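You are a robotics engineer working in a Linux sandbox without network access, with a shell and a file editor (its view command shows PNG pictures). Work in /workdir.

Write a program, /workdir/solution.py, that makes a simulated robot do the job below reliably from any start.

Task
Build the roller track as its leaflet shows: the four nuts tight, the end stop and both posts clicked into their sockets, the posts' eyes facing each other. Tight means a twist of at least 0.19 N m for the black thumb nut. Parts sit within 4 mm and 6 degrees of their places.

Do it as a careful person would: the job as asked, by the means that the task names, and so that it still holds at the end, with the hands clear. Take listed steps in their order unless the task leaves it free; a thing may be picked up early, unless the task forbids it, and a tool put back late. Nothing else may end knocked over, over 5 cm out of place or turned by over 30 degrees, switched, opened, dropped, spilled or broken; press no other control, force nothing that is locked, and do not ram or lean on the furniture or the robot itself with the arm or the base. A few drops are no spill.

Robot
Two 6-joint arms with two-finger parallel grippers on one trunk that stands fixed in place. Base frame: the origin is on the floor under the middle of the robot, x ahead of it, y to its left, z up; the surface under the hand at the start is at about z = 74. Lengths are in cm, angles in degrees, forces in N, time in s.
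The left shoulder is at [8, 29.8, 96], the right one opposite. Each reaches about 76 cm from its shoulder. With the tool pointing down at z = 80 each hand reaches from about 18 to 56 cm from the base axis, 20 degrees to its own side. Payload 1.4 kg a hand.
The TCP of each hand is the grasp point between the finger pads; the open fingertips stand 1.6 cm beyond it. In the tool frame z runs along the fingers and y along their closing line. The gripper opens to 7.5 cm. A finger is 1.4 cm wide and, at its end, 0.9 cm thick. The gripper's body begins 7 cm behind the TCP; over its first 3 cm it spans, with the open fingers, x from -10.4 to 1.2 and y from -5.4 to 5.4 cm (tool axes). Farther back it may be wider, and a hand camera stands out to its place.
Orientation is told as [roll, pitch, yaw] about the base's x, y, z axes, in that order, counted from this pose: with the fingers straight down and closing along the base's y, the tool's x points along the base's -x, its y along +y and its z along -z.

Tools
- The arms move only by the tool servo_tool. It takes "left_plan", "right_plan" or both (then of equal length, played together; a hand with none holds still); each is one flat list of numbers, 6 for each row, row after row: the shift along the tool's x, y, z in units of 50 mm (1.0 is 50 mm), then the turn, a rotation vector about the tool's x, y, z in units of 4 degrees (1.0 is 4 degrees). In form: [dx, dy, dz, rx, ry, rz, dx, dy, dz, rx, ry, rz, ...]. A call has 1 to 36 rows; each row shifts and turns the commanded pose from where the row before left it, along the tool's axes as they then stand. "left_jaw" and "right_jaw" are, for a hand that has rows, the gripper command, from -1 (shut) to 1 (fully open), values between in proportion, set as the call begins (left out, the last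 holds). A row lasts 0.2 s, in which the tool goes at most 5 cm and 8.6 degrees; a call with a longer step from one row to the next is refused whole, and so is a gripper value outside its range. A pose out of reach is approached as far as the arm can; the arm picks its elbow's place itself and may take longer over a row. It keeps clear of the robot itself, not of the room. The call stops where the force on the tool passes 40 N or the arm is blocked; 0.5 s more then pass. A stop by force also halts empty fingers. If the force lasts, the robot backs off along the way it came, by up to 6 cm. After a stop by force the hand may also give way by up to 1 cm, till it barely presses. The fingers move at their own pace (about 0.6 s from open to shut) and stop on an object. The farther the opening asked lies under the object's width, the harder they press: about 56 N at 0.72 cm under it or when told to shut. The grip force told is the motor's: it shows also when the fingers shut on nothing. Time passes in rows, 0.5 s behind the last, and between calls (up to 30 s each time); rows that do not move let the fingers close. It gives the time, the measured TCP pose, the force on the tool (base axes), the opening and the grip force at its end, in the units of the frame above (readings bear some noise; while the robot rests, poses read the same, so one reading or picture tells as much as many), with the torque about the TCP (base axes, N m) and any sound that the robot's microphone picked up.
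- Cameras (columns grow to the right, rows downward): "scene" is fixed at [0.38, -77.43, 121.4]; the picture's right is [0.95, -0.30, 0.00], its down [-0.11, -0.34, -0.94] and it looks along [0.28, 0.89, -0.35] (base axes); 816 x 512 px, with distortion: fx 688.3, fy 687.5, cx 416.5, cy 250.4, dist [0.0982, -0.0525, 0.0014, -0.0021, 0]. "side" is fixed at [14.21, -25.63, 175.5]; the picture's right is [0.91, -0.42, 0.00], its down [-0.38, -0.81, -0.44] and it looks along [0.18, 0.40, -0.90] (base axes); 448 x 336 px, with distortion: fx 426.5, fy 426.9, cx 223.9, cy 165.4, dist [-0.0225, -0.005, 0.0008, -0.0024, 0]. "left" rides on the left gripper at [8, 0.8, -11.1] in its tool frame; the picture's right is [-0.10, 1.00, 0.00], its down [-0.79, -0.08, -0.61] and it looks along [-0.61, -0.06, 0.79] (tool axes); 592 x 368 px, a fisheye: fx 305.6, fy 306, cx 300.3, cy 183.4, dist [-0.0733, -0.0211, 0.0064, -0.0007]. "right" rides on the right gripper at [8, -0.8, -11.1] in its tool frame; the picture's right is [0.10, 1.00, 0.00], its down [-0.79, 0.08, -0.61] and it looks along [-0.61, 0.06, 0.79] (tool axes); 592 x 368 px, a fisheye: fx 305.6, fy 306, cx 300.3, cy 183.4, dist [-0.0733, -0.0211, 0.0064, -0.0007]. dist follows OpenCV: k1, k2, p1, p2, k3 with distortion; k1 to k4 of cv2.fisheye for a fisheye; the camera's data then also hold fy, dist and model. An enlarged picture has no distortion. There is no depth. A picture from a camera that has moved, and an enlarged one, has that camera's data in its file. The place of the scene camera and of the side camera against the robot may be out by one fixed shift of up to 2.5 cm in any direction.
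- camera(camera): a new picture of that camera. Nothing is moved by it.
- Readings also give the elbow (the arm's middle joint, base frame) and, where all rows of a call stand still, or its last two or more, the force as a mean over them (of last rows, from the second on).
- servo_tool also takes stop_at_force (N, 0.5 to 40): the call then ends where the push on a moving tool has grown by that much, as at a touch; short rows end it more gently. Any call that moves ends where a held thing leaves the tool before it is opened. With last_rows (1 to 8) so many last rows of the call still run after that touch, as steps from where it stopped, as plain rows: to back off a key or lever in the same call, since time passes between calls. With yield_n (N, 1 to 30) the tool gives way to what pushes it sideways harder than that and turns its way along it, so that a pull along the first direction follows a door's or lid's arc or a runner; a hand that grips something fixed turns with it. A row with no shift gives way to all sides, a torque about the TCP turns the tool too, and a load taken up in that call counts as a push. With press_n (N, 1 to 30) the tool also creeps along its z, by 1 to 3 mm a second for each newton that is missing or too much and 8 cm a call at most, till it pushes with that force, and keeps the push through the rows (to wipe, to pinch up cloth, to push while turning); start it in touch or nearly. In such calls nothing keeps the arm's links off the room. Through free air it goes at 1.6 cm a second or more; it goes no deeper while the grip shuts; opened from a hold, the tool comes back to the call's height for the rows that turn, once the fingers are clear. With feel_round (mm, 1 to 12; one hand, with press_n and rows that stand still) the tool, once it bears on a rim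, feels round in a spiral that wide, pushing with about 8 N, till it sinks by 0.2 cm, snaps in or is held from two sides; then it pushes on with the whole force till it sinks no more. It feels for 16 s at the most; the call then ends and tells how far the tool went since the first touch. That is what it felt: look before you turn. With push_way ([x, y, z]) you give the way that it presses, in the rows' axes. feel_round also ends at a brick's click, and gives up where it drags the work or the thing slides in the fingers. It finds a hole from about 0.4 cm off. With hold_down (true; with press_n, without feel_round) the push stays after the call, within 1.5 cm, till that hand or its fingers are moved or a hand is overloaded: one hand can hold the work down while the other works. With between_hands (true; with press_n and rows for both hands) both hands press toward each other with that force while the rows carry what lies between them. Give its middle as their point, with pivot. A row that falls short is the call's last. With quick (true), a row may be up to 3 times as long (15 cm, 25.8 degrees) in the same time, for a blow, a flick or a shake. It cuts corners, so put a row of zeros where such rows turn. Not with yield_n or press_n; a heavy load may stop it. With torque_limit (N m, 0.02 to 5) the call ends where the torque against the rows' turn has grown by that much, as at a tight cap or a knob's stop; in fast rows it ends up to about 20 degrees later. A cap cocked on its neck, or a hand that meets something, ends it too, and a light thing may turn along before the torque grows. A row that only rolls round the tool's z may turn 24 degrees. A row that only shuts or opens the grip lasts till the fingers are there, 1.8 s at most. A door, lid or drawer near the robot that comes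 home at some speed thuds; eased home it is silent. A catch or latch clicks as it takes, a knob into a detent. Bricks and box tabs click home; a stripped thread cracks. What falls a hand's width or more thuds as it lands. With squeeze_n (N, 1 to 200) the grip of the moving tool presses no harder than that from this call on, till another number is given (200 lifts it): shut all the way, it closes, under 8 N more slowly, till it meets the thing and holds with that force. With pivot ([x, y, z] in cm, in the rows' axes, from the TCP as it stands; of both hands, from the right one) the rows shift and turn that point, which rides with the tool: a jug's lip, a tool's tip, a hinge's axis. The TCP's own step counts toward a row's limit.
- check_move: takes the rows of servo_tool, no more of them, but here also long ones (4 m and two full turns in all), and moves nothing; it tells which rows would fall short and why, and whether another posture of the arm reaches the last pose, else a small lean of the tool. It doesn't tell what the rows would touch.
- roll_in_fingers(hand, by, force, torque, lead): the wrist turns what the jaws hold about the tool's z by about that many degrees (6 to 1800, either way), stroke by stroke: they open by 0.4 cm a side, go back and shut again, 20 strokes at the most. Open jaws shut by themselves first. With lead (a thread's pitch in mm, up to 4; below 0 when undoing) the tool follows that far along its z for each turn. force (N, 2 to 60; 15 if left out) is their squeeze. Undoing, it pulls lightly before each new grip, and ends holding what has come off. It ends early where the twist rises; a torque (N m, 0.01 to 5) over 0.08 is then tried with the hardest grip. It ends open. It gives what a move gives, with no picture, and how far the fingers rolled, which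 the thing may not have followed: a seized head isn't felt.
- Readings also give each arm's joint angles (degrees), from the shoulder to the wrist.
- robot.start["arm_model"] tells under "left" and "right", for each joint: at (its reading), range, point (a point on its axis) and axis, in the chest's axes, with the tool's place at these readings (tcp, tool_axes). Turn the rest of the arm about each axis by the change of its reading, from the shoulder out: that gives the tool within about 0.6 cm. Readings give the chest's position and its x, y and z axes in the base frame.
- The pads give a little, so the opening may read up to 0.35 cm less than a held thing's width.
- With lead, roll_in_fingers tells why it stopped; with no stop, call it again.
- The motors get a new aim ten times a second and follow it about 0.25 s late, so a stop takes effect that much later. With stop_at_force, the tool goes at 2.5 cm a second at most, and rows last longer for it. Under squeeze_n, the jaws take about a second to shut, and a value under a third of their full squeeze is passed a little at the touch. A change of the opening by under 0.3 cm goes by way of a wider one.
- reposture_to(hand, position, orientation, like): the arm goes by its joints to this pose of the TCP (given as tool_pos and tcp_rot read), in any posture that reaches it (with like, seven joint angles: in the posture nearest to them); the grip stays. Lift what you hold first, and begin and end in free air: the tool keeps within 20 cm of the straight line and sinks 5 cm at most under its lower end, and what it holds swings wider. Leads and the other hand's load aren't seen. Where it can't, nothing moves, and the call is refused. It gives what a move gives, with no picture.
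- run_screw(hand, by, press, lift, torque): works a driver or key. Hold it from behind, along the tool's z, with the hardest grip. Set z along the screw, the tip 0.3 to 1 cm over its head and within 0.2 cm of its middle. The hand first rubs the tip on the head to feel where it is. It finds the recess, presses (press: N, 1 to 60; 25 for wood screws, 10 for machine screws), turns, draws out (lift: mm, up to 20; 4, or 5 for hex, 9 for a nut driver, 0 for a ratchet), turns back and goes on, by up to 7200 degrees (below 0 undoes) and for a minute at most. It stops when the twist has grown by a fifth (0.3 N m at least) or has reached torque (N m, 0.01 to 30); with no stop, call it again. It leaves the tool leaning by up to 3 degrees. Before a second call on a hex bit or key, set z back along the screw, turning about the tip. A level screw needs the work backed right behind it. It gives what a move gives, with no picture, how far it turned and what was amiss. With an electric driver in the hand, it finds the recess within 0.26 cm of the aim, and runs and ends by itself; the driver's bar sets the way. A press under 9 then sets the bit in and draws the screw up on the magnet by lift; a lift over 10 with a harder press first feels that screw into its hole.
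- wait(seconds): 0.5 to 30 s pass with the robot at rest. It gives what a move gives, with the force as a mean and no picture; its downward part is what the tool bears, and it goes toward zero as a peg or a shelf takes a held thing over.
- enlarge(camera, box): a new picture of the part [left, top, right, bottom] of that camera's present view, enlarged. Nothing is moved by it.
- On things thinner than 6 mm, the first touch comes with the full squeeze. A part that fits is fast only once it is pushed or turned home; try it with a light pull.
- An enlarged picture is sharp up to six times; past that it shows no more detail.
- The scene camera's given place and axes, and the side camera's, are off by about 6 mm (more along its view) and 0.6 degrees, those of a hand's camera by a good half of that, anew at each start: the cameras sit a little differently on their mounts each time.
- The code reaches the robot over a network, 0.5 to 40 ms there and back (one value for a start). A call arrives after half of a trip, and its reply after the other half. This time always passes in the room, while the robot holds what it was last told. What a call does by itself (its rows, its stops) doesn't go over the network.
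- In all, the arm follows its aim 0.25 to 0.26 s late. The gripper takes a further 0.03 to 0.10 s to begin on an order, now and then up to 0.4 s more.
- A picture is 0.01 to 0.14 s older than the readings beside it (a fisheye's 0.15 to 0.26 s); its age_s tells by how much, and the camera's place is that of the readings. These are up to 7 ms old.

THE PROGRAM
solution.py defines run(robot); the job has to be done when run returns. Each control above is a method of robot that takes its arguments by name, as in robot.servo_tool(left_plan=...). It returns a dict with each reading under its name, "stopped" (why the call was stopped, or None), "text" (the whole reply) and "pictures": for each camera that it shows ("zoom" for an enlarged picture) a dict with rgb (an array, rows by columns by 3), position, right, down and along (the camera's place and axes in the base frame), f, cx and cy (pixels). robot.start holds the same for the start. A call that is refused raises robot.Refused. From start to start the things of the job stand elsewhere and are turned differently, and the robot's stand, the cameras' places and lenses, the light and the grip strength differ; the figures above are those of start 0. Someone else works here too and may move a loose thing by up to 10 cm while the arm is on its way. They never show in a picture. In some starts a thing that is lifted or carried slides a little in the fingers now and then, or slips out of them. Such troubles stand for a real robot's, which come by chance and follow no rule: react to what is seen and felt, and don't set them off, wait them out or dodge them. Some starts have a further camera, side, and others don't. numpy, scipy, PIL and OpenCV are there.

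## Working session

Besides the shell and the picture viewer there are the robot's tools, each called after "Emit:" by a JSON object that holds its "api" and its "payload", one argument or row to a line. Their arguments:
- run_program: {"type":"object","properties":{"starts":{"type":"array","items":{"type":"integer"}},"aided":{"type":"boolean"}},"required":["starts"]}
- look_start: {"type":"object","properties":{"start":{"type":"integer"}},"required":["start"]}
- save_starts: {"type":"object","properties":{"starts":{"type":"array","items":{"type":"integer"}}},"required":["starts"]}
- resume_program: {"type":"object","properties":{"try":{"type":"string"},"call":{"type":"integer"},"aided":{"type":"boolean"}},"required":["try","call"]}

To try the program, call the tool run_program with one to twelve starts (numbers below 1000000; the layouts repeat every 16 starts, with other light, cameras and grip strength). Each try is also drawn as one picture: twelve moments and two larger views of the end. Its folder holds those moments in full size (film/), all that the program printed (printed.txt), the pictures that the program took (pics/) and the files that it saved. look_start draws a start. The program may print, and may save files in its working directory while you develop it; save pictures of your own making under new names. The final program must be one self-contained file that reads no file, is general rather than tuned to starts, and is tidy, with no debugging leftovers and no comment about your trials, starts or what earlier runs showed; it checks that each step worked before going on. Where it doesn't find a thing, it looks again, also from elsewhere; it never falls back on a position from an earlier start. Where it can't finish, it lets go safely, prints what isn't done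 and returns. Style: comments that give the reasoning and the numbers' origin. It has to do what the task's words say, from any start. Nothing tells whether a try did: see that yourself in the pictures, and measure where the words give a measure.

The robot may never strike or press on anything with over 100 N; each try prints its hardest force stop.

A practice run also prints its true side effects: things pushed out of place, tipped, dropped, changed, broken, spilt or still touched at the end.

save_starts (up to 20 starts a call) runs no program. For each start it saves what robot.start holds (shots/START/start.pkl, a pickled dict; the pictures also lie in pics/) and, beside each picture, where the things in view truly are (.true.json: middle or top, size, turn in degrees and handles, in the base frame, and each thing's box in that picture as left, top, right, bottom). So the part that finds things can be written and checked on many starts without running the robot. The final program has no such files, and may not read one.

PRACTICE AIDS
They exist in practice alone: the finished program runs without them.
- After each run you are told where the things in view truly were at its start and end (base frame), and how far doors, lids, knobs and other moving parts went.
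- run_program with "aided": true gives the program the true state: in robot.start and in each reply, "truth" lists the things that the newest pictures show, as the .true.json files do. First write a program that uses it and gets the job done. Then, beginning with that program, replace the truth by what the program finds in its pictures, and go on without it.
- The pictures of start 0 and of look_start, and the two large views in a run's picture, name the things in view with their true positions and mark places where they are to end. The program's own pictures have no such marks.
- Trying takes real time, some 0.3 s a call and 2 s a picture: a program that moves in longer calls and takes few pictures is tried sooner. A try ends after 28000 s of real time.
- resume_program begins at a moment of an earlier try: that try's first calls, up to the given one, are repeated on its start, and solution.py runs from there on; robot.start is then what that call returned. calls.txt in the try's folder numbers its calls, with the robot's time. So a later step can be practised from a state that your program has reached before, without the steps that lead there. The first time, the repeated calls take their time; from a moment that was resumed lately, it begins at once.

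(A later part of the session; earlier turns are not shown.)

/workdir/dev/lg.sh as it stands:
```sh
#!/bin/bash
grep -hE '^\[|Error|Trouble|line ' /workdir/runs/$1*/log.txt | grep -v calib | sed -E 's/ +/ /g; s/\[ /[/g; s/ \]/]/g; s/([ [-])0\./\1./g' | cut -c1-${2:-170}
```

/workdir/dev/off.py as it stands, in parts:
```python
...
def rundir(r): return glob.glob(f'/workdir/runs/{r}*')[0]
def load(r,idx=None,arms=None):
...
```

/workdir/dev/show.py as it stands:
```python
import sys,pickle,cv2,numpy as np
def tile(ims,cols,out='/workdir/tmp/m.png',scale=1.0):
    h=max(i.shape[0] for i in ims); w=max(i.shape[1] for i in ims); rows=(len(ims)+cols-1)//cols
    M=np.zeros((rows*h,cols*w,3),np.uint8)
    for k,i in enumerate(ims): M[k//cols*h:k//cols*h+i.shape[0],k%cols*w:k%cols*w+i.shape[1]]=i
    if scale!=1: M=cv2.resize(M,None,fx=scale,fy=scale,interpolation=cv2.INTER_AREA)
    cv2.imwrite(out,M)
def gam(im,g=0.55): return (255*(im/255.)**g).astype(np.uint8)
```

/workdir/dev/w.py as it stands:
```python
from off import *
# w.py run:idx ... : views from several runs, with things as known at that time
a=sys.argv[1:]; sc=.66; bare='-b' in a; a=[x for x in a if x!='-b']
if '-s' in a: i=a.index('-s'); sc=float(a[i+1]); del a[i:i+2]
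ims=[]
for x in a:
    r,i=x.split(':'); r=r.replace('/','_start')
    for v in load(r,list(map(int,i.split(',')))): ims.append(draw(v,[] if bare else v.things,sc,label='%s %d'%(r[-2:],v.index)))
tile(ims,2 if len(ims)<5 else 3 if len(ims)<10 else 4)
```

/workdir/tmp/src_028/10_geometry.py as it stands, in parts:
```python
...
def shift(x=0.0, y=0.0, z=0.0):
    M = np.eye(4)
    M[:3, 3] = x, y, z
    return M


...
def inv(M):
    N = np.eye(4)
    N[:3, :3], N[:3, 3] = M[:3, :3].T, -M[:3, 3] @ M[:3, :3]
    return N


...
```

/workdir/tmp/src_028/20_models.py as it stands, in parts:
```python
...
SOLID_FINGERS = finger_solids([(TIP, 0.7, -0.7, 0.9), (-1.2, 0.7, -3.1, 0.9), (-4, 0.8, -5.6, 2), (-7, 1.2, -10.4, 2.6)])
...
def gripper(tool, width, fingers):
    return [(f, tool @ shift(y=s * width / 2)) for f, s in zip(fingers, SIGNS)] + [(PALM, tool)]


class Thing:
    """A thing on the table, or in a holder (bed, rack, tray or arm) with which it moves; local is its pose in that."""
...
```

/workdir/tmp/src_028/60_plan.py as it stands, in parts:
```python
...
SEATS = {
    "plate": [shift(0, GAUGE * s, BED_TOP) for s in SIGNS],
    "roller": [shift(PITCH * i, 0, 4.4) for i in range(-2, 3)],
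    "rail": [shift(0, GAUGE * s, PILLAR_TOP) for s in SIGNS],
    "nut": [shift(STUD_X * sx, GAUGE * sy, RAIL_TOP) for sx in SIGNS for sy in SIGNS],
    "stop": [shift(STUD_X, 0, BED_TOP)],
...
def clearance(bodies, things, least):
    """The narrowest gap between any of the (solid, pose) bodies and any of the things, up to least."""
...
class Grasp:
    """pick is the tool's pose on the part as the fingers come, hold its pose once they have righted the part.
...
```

```bash
cd /workdir; dev/lg.sh 028_start51 140 | sed -n '/PLAN stop/,$p' | grep -v miss | sed -n '4,48p'; echo; dev/lg.sh 028_start51 140 | grep -B22 -m1 "pressed.*snap" | grep -v miss;  dev/lg.sh 028_start51 140 | grep "PLAN stop"; cd dev; python3 w.py 028/51:293,294,295,296 -s 1
```

```text
[2617.3 v285] down [.06 .07 -. -.21 .02 .] [-1.3 2.4 .1]
[2619.3 v285] shut .83 53.20 [.03 .03 .01 -.17 -.01 -.]
[2620.8 v286] grip [.03 -. . .08 .01 -.05] [.81 298.] or [.02 -. .04 .08 .04 -.06] [.81 297.]
[2628.0 v287] locate bed [-.17 -.23 .11 .15 -.46 -.27] .65 827
[2628.0 v288] watch [.05 .41 -.15 .51 1.22 -1.65] .15 290
[2628.0 v288] grip [. . -. .12 -.02 .18] [.8 157.] or [-.03 . .07 .17 .05 .22] [.82 158.]
[2645.4 v289] locate bed [.12 -.1 -.06 -.12 -.08 .01] .69 873
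[2645.4 v290] watch [.31 -.25 -.17 -1.16 .81 -.71] .12 285
[2645.4 v290] grip [.03 -.02 .01 .08 .01 .08] [.77 212.] or [.01 -.02 .06 .1 .04 .06] [.78 211.]
[2645.4 v290] off [-.2 .09 .5 -.2 .08 .5] [. .3 1.1]
[2655.0 v290] off [.03 -. -.06 .01 .01 -.05] [-.9 -1.5 .2]
[2656.6 v290] off [-.11 -.02 .06 -.11 -.02 .05] [1.7 1.4 -.6]
[2657.9 v290] off [-.02 .09 .01 -.03 .1 .] [-.9 -.9 -.8]
[2659.3 v290] off [-.06 -.03 .02 -.06 -.03 .01] [-1.5 -1.4 .6]
[2659.3 v291] locate bed [.07 -.03 .04 -.01 .03 .28] .70 818
[2659.3 v292] watch [-.69 -2.03 -.13 -.96 -.27 -.28] .16 232
[2659.3 v292] grip [.02 -.03 .01 -.05 .01 -.05] [.78 99.] or [.05 -.03 -.02 -.07 -.02 -.04] [.78 96.]
[2659.3 v292] off [-.14 -.05 -.02 -.13 -.06 -.03] [-1.5 -1.4 .6]
[2669.0 v292] off [.02 -.02 .06 .01 -.02 .05] [1. 1.2 -.7]
[2670.3 v292] landed [.06 -.05 .41 .05 -.04 .47] [-2.4 -1.4 2.6]
[2670.3 v293] locate bed [.01 -.03 -.04 -.02 .08 -.] .71 825
[2670.3 v294] watch [-.13 -1.14 -.03 -.1 -.27 -.87] .11 267
[2670.3 v294] grip [-. -.05 . .05 .01 -.02] [.8 90.] or [-.02 -.05 .03 .06 -.01 -.06] [.81 87.]
[2670.3 v294] peck 0 0 [.02 -.03 .48 .01 -.03 .53] [-2.4 -1.4 2.6] 
[2680.3 v294] press 4 [-.01 -.11 .38 -.01 -.11 .36] [1. 1.9 5.7] 
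[2682.5 v294] press 8 [-.01 -.09 .3 -.02 -.09 .29] [-2.6 -.9 9.4] 
[2684.6 v294] press 12 [-.03 -.06 .22 -.03 -.06 .21] [-2.5 -1.3 16.3] 
[2686.8 v294] press 16 [-.06 -.03 .16 -.07 -.02 .15] [-2.4 -.8 22.4] 
[2688.9 v294] press 20 [-.22 .15 -.02 -.23 .16 -.02] [-1.4 -1. 27.1] 
[2691.1 v294] press 20 [-.18 .08 -.07 -.19 .09 -.08] [-1.3 -1.3 28.1] 
[2692.4 v295] locate bed [.01 .07 -.09 .09 -.1 -.2] .70 827
[2692.4 v296] watch [-.55 1.46 -. -.32 .01 -.46] .06 226
[2692.4 v296] grip [.02 -.01 .01 -.08 . -.05] [.82 74.] or [.02 -.02 .02 -.11 -.04 -.04] [.82 74.]
[2692.4 v296] pressed [.05 -.09 .35 .03 -.08 .32] [-1.9 -1.7 5.5] 
[2702.5 v296] off [.13 -. .16 .11 .01 .19] [1.3 .7 -1.7]
[2703.8 v296] off [.03 -.02 .11 .03 -.02 .14] [-.3 -1.3 -.2]
[2703.8 v297] locate bed [-.02 -.03 .13 -.08 .02 .09] .71 823
[2703.8 v298] watch [.25 -.37 -.15 -.81 .09 -.46] .11 282
[2703.8 v298] grip [-. -.01 -. -.09 -.01 .] [.79 101.] or [.01 -.01 -.02 -.13 -.02 .07] [.79 101.]
[2703.8 v298] off [.06 -.03 -. .06 -.03 .03] [-.3 -1.3 -.2]
[2712.2 v298] landed [-.01 -.02 .41 -. -.02 .51] [-3.6 -.6 5.3]
[2712.2 v299] locate bed [.01 -.01 -.08 .03 .03 -.03] .70 824
[2712.2 v300] watch [.26 -.31 -.09 -.46 .43 -.53] .10 272
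[2712.2 v300] grip [.02 .01 .01 -.08 . -.05] [.78 90.] or [.02 .01 .02 -.11 -.04 -.07] [.78 89.]
[2712.2 v300] peck 0 0 [-. .02 .47 -. .01 .58] [-3.6 -.6 5.3] 

[3616.3 v414] watch [.19 -.29 -.07 -.12 .19 -1.49] .11 278
[3616.3 v414] grip [.03 .01 . .05 .27 .02] [.74 215.] or [.07 . .06 .03 -.05 .05] [.78 217.]
[3616.3 v414] off [-.2 .1 .68 -.22 .11 .65] [-.4 -.6 .7]
[3625.4 v414] off [-.01 -. -.04 -.02 -. -.11] [-2.1 -.5 .5]
[3627.0 v414] off [-.03 -.01 .12 -.05 . .11] [1.4 1.2 -.8]
[3627.0 v415] locate bed [.09 -.06 .01 -.05 -.05 .31] .70 823
[3627.0 v416] watch [.25 -.32 -.15 -.87 . -.97] .13 277
[3627.0 v416] grip [-. -.02 -. .15 -.03 .03] [.56 82.] or [.22 -.04 .48 -.05 -2.14 -.04] [.8 94.]
[3627.0 v416] off [-.14 -.17 -.48 -.18 -.14 -.31] [1.4 1.2 -.8]
[3638.0 v416] off [-. -.1 -.1 -.02 -.09 .11] [2.6 1.1 .1]
[3639.3 v416] off [-.09 .16 .03 -.08 .16 .04] [-1.9 -.9 -.6]
[3640.7 v416] off [-.03 .07 -.04 -.02 .06 -.04] [-1.7 -1.2 .2]
[3642.0 v416] landed [-.02 .01 .37 -.02 .01 .33] [-1.3 -1.3 -.3]
[3642.0 v417] locate bed [-.06 .07 -.05 .1 .04 -.15] .71 840
[3642.0 v418] watch [.08 -.28 -.06 -.74 .12 -1.35] .11 268
[3642.0 v418] grip [-.01 -.03 . .04 .02 -.04] [.79 106.] or [-.06 -.04 .09 .04 .02 -.08] [.82 101.]
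[3642.0 v418] peck 0 0 [.02 -.02 .42 .04 -.03 .38] [-1.3 -1.3 -.3] 
[3652.2 v418] press 4 [-.07 -.09 .08 -.05 -.1 .1] [2.2 .9 .3] 
[3653.5 v418] press 4 [-.11 -.09 -.1 -.1 -.1 -.07] [-2. -.7 4.4] snap
[3654.9 v419] locate bed [.03 -.03 .03 -. -.01 .] .70 839
[3654.9 v420] watch [-.63 -2.03 -.08 -.72 .22 -.34] .15 228
[3654.9 v420] grip [.01 .01 . -.12 -. -.08] [.71 71.] or [.37 .02 -.23 -.1 -4.02 -.06] [.76 75.]
[3654.9 v420] pressed [-. .02 -.07 .02 .01 -.05] [-1.9 -1.9 -3.9] snap
[2604.7 v283] PLAN stop left 1.07 [31.4 -7.26 77.41] [. . 7.] tilt 6 0 0 
[3097.2 v346] PLAN stop left 1.07 [51.51 19.58 77.53] [. . 7.] tilt 6 0 0 
[3583.9 v407] PLAN stop left 1.07 [51.61 19.46 77.54] [. . 7.] tilt 6 0 0 
```

View /workdir/tmp/m.png

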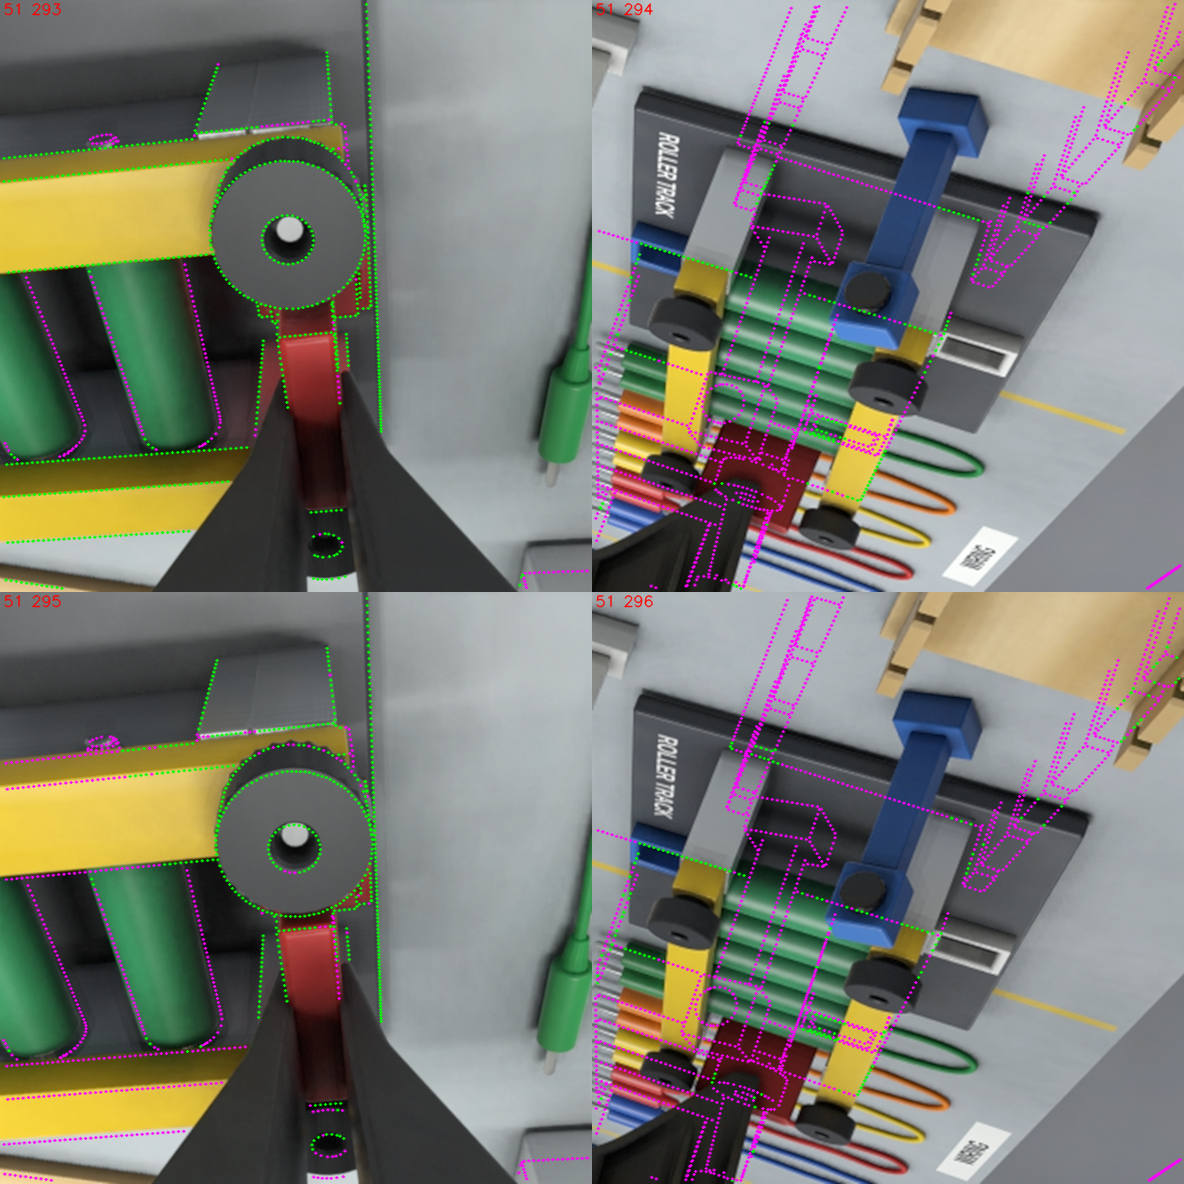

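```bash
cd /workdir; for s in 48 49 50 51 52 53 54 56 57 58 59; do echo $s $(grep -E "watch|CHECK" runs/028_start$s/log.txt | sed -E 's/.*watch \[.*\] 0?\.?([0-9]).*/\1/; s/.*CHECK (...).*/ \1 /' | tr -d '\n' | cut -c1-230); done; cd dev; python3 - <<'E'
from off import *
m=pickle.load(open(rundir('028_start51')+'/views/294.pkl','rb')); print(np.linalg.svd(m['fix'][:3,:3])[1])
nuts=[Thing('nut',M) for M in SEATS['nut']]
for pitch in (-18,-12,-6,0,6,12,18,26):
    g=Grasp('stop',90,0,pitch,0,0,True); M=SEATS['stop'][0]@g.hold
    print(pitch,[round(clearance(gripper(shift(z=z)@M,.96,SOLID_FINGERS),nuts,2),2) for z in (0,.4,.8)])
E
cd ..; for s in 50 51 53 59 49 58; do python3 - $s <<'E'
import sys,pickle,glob,re,numpy as np
s=sys.argv[1]; L=open(f'runs/028_start{s}/log.txt').read().split('\n'); o=[]
for i,l in enumerate(L):
    if 'PLAN stop' in l and l.strip()[-1]!=']':
        v=int(re.search(r'v(\d+)',l)[1])+3; m=pickle.load(open(f'runs/028_start{s}/views/{v}.pkl','rb'))
        if m['held']: o.append(np.linalg.inv(m['held'][1])[2,[0,2,3]].round(2))
print(s,*o)
E
done
```

```text
48 sur 7777 pla 7777 pla 7777 rol 7777 rol 7777 rol 7777 rol 7776 rol 5222 rai tro 2212 rai 111 nut 111 nut tro tro 111 nut tro tro tro tro tro
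49 sur 7776 pla 6666 pla 6666 rol 6666 rol 6666 rol 6666 rol 6655 rol 3222 rai 222222222222 rai 32323 nut 2222222 nut 233 nut 332 nut 22222 sto 31232 ref 21111 sen
50 sur 7777 pla 777777 pla 7777 rol 7777 rol 7777 rol 6667 rol 6644 rol 1101 rai 1111 rai 011 nut 111 nut 111 nut 111 nut 11111111111111111111 tro 11111111111111111111111111111 tro 111111111111111111111111111 tro 1211111111111111111
51 sur 7777 pla 7777 pla 6777 rol 6677 rol 6667 rol 6666 rol 6666 rol 3333333333333333333440001001 tro 0011110001111100011 tro 1111 rai tro 1111 rai 111 nut 101 nut 101 nut 11010 nut 11110110111110011110010101111 tro 10110111111111
52 sur 6666 pla 6666 pla 6666 rol 6666 rol 6666 rol 6666 rol 5555 rol 4333 rai 3333 rai 222 nut 222 nut 333 nut tro tro tro 333 tro tro
53 sur 767777 pla 7777 pla 7766 rol 6666 rol 6666 rol 6666 rol 6633 rol tro 3333 rai 3322232232332423232 tro 2400 rai 00000 nut 000 nut 000 nut 000 nut 000000000000000000000000000 tro 000000000000000000000000000 tro 000000000000000
54 sur 7777 pla 7777 pla 7777 rol 7777 rol 7777 rol 7777 rol 6676 rol 5222 rai tro 6766676766777677776 rai 22222222222 nut 766 nut tro 222 tro tro tro tro
56 sur 7777 pla 7777 pla 7777777677777777666533333333 tro 3333333333333333333333333333 tro 333333333333333323333333333 tro 333333333333333323333333333 tro 3333333333333333333333333333 tro
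57 sur 7777 pla 7677 pla 7776 rol 6666 rol 7666 rol 6666 rol 6666 rol 6666666666 rai 6666 rai 555 tro tro tro 666 nut 433 nut 333333333333333 nut tro tro tro tro tro
58 sur 7777 pla 7777 pla 7777 rol 7777 rol 7777 rol 7777 rol 6667 rol 666651111 rai 1111 rai 11111 nut 111 nut 1111111111111111111 tro 1111111111111 nut 111110111 nut 7766667 sto 11111 ref 11111 sen
59 sur 7777 pla 7777 pla 7776 rol 7777 rol 6666 rol 6666 rol 6666 rol 66666666 rai 6666 rai 666 nut 533 nut 777 nut 222122222 nut 32333333223322232333333323 tro 3323323223223323223323332333 tro tro tro tro
[0.99 0.99 0.96]
-18 [np.float64(0.56), np.float64(0.6), np.float64(0.76)]
-12 [np.float64(0.4), np.float64(0.56), np.float64(0.77)]
-6 [np.float64(0.31), np.float64(0.51), np.float64(0.6)]
0 [np.float64(0.17), np.float64(0.35), np.float64(0.56)]
6 [np.float64(0.04), np.float64(0.25), np.float64(0.51)]
12 [np.float64(-0.12), np.float64(0.14), np.float64(0.3)]
18 [np.float64(-0.26), np.float64(-0.07), np.float64(0.21)]
26 [np.float64(-0.48), np.float64(-0.26), np.float64(-0.01)]
50 [-0.44 -0.9   6.99] [-0.11 -0.99  6.98] [-0.11 -0.99  7.06] [-0.11 -0.99  6.99] [-0.11 -0.99  6.85]
51 [-0.1  -0.99  6.99] [-0.1  -0.99  6.98] [-0.11 -0.99  7.04]
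53 [-0.11 -0.99  7.04] [-0.11 -0.99  7.06] [-0.1  -0.99  6.95] [-0.11 -0.99  7.14] [-0.11 -0.99  7.04]
59 [-0.1  -0.99  6.92] [-0.1  -0.99  6.87]
49 [-0.31 -0.95  6.93]
58 [-0.31 -0.95  6.9 ]
```

```bash
cd /workdir; ls; wc -l src/*; cat build.sh; ls dev; ls runs 2>/dev/null | tail -15; nproc; free -m
```

```text
__pycache__
build.sh
dev
mont.py
pics
runs
shots
solution.py
src
start0
tmp
   174 src/10_geometry.py
   149 src/20_models.py
   248 src/30_vision.py
   172 src/35_search.py
   264 src/40_arm.py
   255 src/50_survey.py
   343 src/60_plan.py
   331 src/70_hands.py
   113 src/80_job.py
  2049 total
#!/bin/bash
# build.sh [extra dev file...] : development build; build.sh final : the tidy program
cd /workdir
if [ "$1" = final ]; then cat src/*.py > solution.py; else
 (echo "import os; os.environ['OMP_NUM_THREADS']=os.environ['OPENBLAS_NUM_THREADS']='1'"; cat src/*.py dev/hooks.py "$@") > solution.py; fi
python3 -m py_compile solution.py
__pycache__
ba.py
base.py
ck.sh
d1.py
d10.py
d11.py
d12.py
d13.py
d14.py
d15.py
d16.py
d17.py
d18.py
d19.py
d2.py
d20.py
d21.py
d22.py
d23.py
d24.py
d25.py
d26.py
d27.py
d28.py
d29.py
d3.py
d30.py
d31.py
d32.py
d4.py
d5.py
d6.py
d7.py
d8.py
d9.py
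e10.py
e11.py
e12.py
e13.py
e14.py
e15.py
e16.py
e17.py
e2.py
e3.py
e4.py
e5.py
e6.py
e7.py
e8.py
e9.py
e_survey.py
f1.py
f2.py
f3.py
g1.py
g2.py
g3.py
hooks.py
k1.py
k2.py
k3.py
kin0.py
lg.sh
models0.py
off.py
p1.py
p2.py
p3.py
pall.sh
plot.py
prof.py
show.py
t.py
t1.py
t2.py
t3.py
t4.py
t5.py
t6.py
top.py
tri.py
v.py
vis.py
w.py
027_start42
027_start43
027_start46
028_start48
028_start49
028_start50
028_start51
028_start52
028_start53
028_start54
028_start55
028_start56
028_start57
028_start58
028_start59
2
               total        used        free      shared  buff/cache   available
Mem:            3987         356        3407          13         465        3630
Swap:              0           0           0
```

```bash
cd /workdir; cat src/10_geometry.py src/20_models.py
```

```text
"""Builds the roller track: side plates, rollers, rails, nuts, end stop and posts, in the leaflet's order.

The arms read some degrees off, and the fits are a millimetre wide. So the hand cameras do the measuring: wire models
of the parts are fitted to the edges in their pictures. That first calibrates each arm, then finds each part just
before it is gripped, and last shows the held part and its seat in one picture, whatever the arm's error is.

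Lengths are in cm, angles in degrees, poses are 4 x 4 matrices in the base frame unless they are named otherwise.
"""
import functools
import itertools

import cv2
import numpy as np
from scipy.optimize import least_squares
from scipy.spatial import ConvexHull
from scipy.spatial.transform import Rotation

TABLE = 74.0  # the surface's height, from the task


class Trouble(Exception):
    """A step did not work out; the text says what was seen or felt."""


class Astray(Trouble):
    """A thing is not where it was thought to be."""

    def __init__(self, thing, what):
        super().__init__("the %s %s" % (thing.kind, what))
        self.thing = thing


# ---------------------------------------------------------------------------------------------------------- geometry

def shift(x=0.0, y=0.0, z=0.0):
    M = np.eye(4)
    M[:3, 3] = x, y, z
    return M


def turn(axis, degrees):
    M = np.eye(4)
    i, j = (axis + 1) % 3, (axis + 2) % 3
    M[i, i] = M[j, j] = np.cos(np.radians(degrees))
    M[j, i] = np.sin(np.radians(degrees))
    M[i, j] = -M[j, i]
    return M


def Rx(degrees):
    return turn(0, degrees)


def Ry(degrees):
    return turn(1, degrees)


def Rz(degrees):
    return turn(2, degrees)


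def step(x):
    """The pose that shifts by x[:3] and turns by the rotation vector x[3:]."""
    M = shift(*x[:3])
    M[:3, :3] = cv2.Rodrigues(np.radians(np.asarray(x[3:], float)))[0]
    return M


def twist(M):
    """The inverse of step."""
    return np.r_[M[:3, 3], Rotation.from_matrix(M[:3, :3]).as_rotvec(degrees=True)]


def inv(M):
    N = np.eye(4)
    N[:3, :3], N[:3, 3] = M[:3, :3].T, -M[:3, 3] @ M[:3, :3]
    return N


def apply(M, P):
    return np.asarray(P, float) @ M[:3, :3].T + M[:3, 3]


def norm(v):
    return np.linalg.norm(v, axis=-1)


def unit(v):
    return v / (norm(v)[..., None] + 1e-12)


def heading(M):
    return np.degrees(np.arctan2(M[1, 0], M[0, 0]))


def tilt(M):
    return np.degrees(np.arccos(min(abs(M[2, 2]), 1.0)))


def level(M):
    """The upright frame at the place of M."""
    return shift(*M[:3, 3]) @ Rz(heading(M))


def first(items):
    return items[0]


def ramp(x, zero, one):
    return np.clip((x - zero) / (one - zero), 0, 1)


def box(x, y, z):
    return np.array(list(itertools.product(x, y, z)), float)


def drum(levels, sides=24):
    """Corners of a round body about z from (radius, height) pairs; its mean radius is the one given."""
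    a = np.arange(sides) * 2 * np.pi / sides
    ring = np.c_[np.cos(a), np.sin(a)] * 2 / (1 + np.cos(np.pi / sides))
    return np.vstack([np.c_[r * ring, np.full(sides, z)] for r, z in levels])


class Solid:
    """A union of convex pieces, with the edges that a picture can show of it.

    Each edge is (start, end, normal of one face, normal of the other). holes are rims in an upper face. With
    grounded, edges on z = 0 are left out, because the contact shadow smears them.
    """

    def __init__(self, pieces, holes=(), grounded=False):
        planes, edges = [], []
        for V in pieces:
            hull = ConvexHull(V)
            faces = hull.equations
            planes.append(faces[np.unique(np.round(faces, 4), axis=0, return_index=True)[1]])
            edges += [[*V[np.delete(corners, k)], faces[i, :3], faces[j, :3]]
                      for i, corners in enumerate(hull.simplices) for k, j in enumerate(hull.neighbors[i])
                      if j > i and faces[i, :3] @ faces[j, :3] < 0.9999]
        self.planes, self.first = np.vstack(planes), np.cumsum([0] + [len(p) for p in planes[:-1]])
        self.corners = np.vstack(pieces)
        self.bounds = box(*zip(self.corners.min(0), self.corners.max(0)))
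        self.middle = self.bounds.mean(0)
        self.radius = norm(self.corners - self.middle).max()
        points = np.vstack([np.linspace(a, b, 2 + int(norm(b - a) / 0.5)) for a, b, _, _ in edges])
        self.points = points[np.unique(np.round(points / 0.3), axis=0, return_index=True)[1]]
        kept = []
        for a, b, m, n in edges:
            if grounded and max(a[2], b[2]) < 1e-3:
                continue
            # Where another piece covers either face, the edge is only a seam.
            P = a + np.linspace(0.0125, 0.9875, 40)[:, None] * (b - a)
            bare = np.minimum(self.gap(P + 0.01 * (m - unit(n - m * (m @ n)))),
                              self.gap(P + 0.01 * (n - unit(m - n * (m @ n))))) >= 0
            kept += [[a + (b - a) * i / 40, a + (b - a) * j / 40, m, n]
                     for i, j in np.flatnonzero(np.diff(np.r_[0, bare, 0])).reshape(-1, 2)]
        sharp = [m @ n < 0.85 for _, _, m, n in kept]  # blunter edges are facets of a round face
        kept += [[a, b, (0, 0, 1), (0, 0, 1)] for rim in holes for a, b in zip(rim, np.roll(rim, 1, 0))]
        self.edges = np.array(kept, float)
        self.sharp = np.array(sharp + [True] * (len(kept) - len(sharp)))

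    def gap(self, P):
        """How far the points are outside; a little too small off the corners, negative inside."""
        return np.maximum.reduceat(P @ self.planes[:, :3].T + self.planes[:, 3], self.first, axis=1).min(1)

    def hides(self, P, eye, margin=0.0):
        """Which of the lines from the points to the eye pass through the solid."""
        a = (P @ self.planes[:, :3].T + self.planes[:, 3] - margin).astype(np.float32)
        b = (self.planes[:, :3] @ eye + self.planes[:, 3] - margin).astype(np.float32)
        t = a / (a - b + 1e-9)
        enter, leave = np.where(a > 0, np.where(b > 0, 2, t), 0), np.where((a <= 0) & (b > 0), t, 1)
        return (np.maximum.reduceat(enter, self.first, axis=1) < np.minimum.reduceat(leave, self.first, axis=1)).any(1)


# ------------------------------------------------------------------------------------------------------------ models
# All sizes were measured by fitting these shapes to close pictures of the kit. The bed's frame has x along the track
# toward the red socket, y toward the white socket and z up from the table.

PITCH, GAUGE, STUD_X, SOCKET_Y = 3.6, 3.6, 10.8, 6.2
BED_TOP, SOCKET_TOP, PILLAR_TOP, RAIL_TOP, STUD_TOP = 1.0, 1.78, 5.6, 6.8, 7.8
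SIGNS = (1, -1)


def pair(x):
    return -x, x


def bed_solid():
    floor = BED_TOP - 0.05  # the board's rounded edge shows this much lower than its top
    pieces = [box(pair(12.5), pair(8), (0, floor))]
    pillar = [np.vstack([box((10.03, 11.6), pair(0.89), (floor, 5.42)), box((10.17, 11.6), pair(0.89), [PILLAR_TOP])]),
              drum([(0.29, PILLAR_TOP), (0.29, STUD_TOP - 0.08), (0.21, STUD_TOP)], 16) + (STUD_X, 0, 0)]
    pillar += [np.vstack([box((9.2, 10.03), (s * 0.34, s * 0.89), (floor, 5.42)),
                          box((9.2, 10.17), (s * 0.51, s * 0.89), [PILLAR_TOP])]) for s in SIGNS]
    pieces += [P * (sx, 1, 1) + (0, sy * GAUGE, 0) for sx in SIGNS for sy in SIGNS for P in pillar]
    wall = np.vstack([box([r], pair(r), [z]) for r, z in
                      ((1.5, floor), (1.5, SOCKET_TOP), (1.23, SOCKET_TOP), (1.13, 1.63), (1.13, floor))])
    pieces += [apply(shift(*at) @ Rz(a), wall) for at in ((0, SOCKET_Y), (0, -SOCKET_Y), (STUD_X, 0))
               for a in (0, 90, 180, 270)]
    return Solid(pieces, grounded=True)


def teeth(length, notch):
    """The x ranges between five notches of that half width."""
    cuts = [-length] + [i * PITCH + s * notch for i in range(-2, 3) for s in (-1, 1)] + [length]
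    return list(zip(cuts[::2], cuts[1::2]))


def plate_pieces():
    return [box(pair(9.9), pair(0.3), (0, 3.14))] + [
        np.vstack([box(a, pair(0.3), (3.14, 4.44)), box(b, pair(0.3), [4.6])])
        for a, b in zip(teeth(9.9, 0.34), teeth(9.9, 0.49))]


def rack_pieces():
    return [box(pair(9.5), pair(4.2), (0, 0.75))] + [
        box((7 * sx, 9 * sx), (2.6 * sy + 0.45 * s, 2.6 * sy + 1.2 * s), (0.75, 2.18))
        for sx, sy, s in itertools.product(SIGNS, repeat=3)]


def tray_pieces():
    return [box(pair(9.4), pair(4.4), (0, 0.45))] + [
        box(x, (3.3 * s, 3.9 * s), (0.45, 2.5)) for x in teeth(9.0, 0.35) for s in SIGNS]


def roller_pieces():
    return [apply(Rx(90), P) for P in [drum([(0.88, -3.1), (1, -2.98), (1, 2.98), (0.88, 3.1)])] +
            [drum([(0.29, 3.1 * s), (0.29, 4.14 * s), (0.24, 4.19 * s)], 16) for s in SIGNS]]


def post_solid():
    """The eye looks along y."""
    return Solid([box(pair(1.1), pair(1.1), (0, 1.17)), box(pair(0.575), pair(0.575), (1.17, 6.25)),
                  box(pair(0.97), pair(0.76), (6.25, 8.36)),
                  apply(shift(z=7.32) @ Rx(-90), drum([(0.67, 0.76), (0.67, 1.16)]))])


def on_leaflet(up, along, out=(0,)):
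    """Points on the leaning leaflet. Its frame lies under the last panel, the one with the track from above."""
    return apply(shift(-2.4, 0, 0.6) @ Ry(-60), box(up, along, out))


def leaflet_solid():
    rims = [on_leaflet(up, along)[[0, 1, 3, 2]] for up, along in
            (((0.8, 27), (-6.4, 33.8)), ((0.8, 27), (7.0, 20.4)), ((9.5, 18.3), (-6.4, 33.8)), ((1.2, 8.1), pair(5.3)))]
    return Solid([on_leaflet((0, 31), (-7.3, 34.7), (-0.3, 0))], rims)


IN_RACK = [shift(0, 2.6 * s, 0.8) for s in SIGNS]
IN_TRAY = [shift(PITCH * i, 0, 2.0) for i in range(-2, 3)]
SOLIDS = {
    "bed": bed_solid(), "plate": Solid(plate_pieces()), "roller": Solid(roller_pieces()),
    "rack": Solid(rack_pieces(), grounded=True), "tray": Solid(tray_pieces(), grounded=True),
    "teeth": Solid(tray_pieces()[1:]),
    "full rack": Solid(rack_pieces() + [apply(M, P) for M in IN_RACK for P in plate_pieces()], grounded=True),
    "full tray": Solid(tray_pieces() + [apply(M, roller_pieces()[0]) for M in IN_TRAY], grounded=True),
    "rail": Solid([box(pair(11.82), pair(0.8), (0, 1.16))],
                  [drum([(0.34, 1.16)], 16) + (s * STUD_X, 0, 0) for s in SIGNS]),
    "nut": Solid([drum([(1.2, 0.4), (1.2, 1.4)]), drum([(0.6, 0), (0.6, 0.4)], 8)], [drum([(0.4, 1.4)], 16)], True),
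    "stop": Solid([box(pair(1.1), pair(1.1), (0, 1.17)), box(pair(0.48), pair(2.2), (1.35, 6.85))]),
    "reflector": post_solid(), "sender": post_solid(), "leaflet": leaflet_solid(),
    "stand": Solid([box((4, 16.4), pair(42), (78, 87.5))]),  # the front of the slab that bears the arms, in the base frame
    "panel": Solid([box((-17, 10), (0, 30), (0, 14))]),  # the neighbouring kit's patch panel, level with the leaflet
}


def resting(kind, down):
    """The pose in which a part lies on the table with that side down, its middle over the origin."""
    faces, middle = ConvexHull(SOLIDS[kind].corners).equations, SOLIDS[kind].middle
    face = faces[np.argmax(faces[:, :3] @ down / -(faces[:, :3] @ middle + faces[:, 3]))]
    axis = np.cross(face[:3], (0, 0, -1))
    M = step(np.r_[0, 0, -face[3], unit(axis) * np.degrees(np.arccos(-face[2]))])
    return shift(*-apply(M, middle)[:2]) @ M


RESTS = {kind: [np.eye(4)] for kind in ("rack", "tray", "plate", "rail", "nut")} | {"roller": [shift(z=1)]}
RESTS |= {kind: [np.eye(4), resting(kind, (1, 0, 0))] for kind in ("stop", "reflector", "sender")}

# The gripper in the tool frame. A finger is a wedge that flares away from the camera; its inner face is at y = 0.
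TIP = 1.6
FINGER_OUTLINE = np.array([  # as the hand camera sees it: outer edge, tip, and the far edge of the inner face
    [0.53, 2.4, -5.18], [0.51, 0.77, -1.26], [0.5, 0.36, 1.08], [0.53, 0.25, 1.47], [0.48, 0.04, 1.43],
    [-0.46, -0.01, 1.47], [-1.77, 0.0, 0.16], [-2.98, 0.08, -1.19], [-4.75, 0.2, -3.17]])


def finger_solids(levels):
    """Both fingers from cross sections (z, x near the camera, far x, thickness)."""
    cuts = [box((near, far), (0, thick), [z]) for z, near, far, thick in levels]
    return [Solid([np.vstack(two) * (1, s, 1) for two in zip(cuts, cuts[1:])]) for s in SIGNS]


SEEN_FINGERS = finger_solids([(1.47, 0.53, -0.5, 0.28), (-1.26, 0.53, -3.1, 0.78), (-7, 0.6, -8.5, 3.2)])
SOLID_FINGERS = finger_solids([(TIP, 0.7, -0.7, 0.9), (-1.2, 0.7, -3.1, 0.9), (-4, 0.8, -5.6, 2), (-7, 1.2, -10.4, 2.6)])
PALM = Solid([box((-10.4, 1.6), pair(6), (-10, -7)), box((-10, 0), pair(4), (-20, -10))])
CAMERA = Solid([apply(shift(8, 0, -11.1) @ Ry(-37.6), box(pair(2), pair(2.8), (-3.5, 0.2)))])


def gripper(tool, width, fingers):
    return [(f, tool @ shift(y=s * width / 2)) for f, s in zip(fingers, SIGNS)] + [(PALM, tool)]


class Thing:
    """A thing on the table, or in a holder (bed, rack, tray or arm) with which it moves; local is its pose in that."""

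    def __init__(self, kind, local, holder=None, solid=None):
        self.kind, self.local, self.holder, self.solid = kind, local, holder, solid or SOLIDS[kind]

    def put(self, pose, holder):
        self.local, self.holder = inv(holder.pose) @ pose if holder else pose, holder

    @property
    def pose(self):
        return self.holder.pose @ self.local if self.holder else self.local

    @property
    def middle(self):
        return apply(self.pose, self.solid.middle)

    @property
    def bounds(self):
        return apply(self.pose, self.solid.bounds)
```

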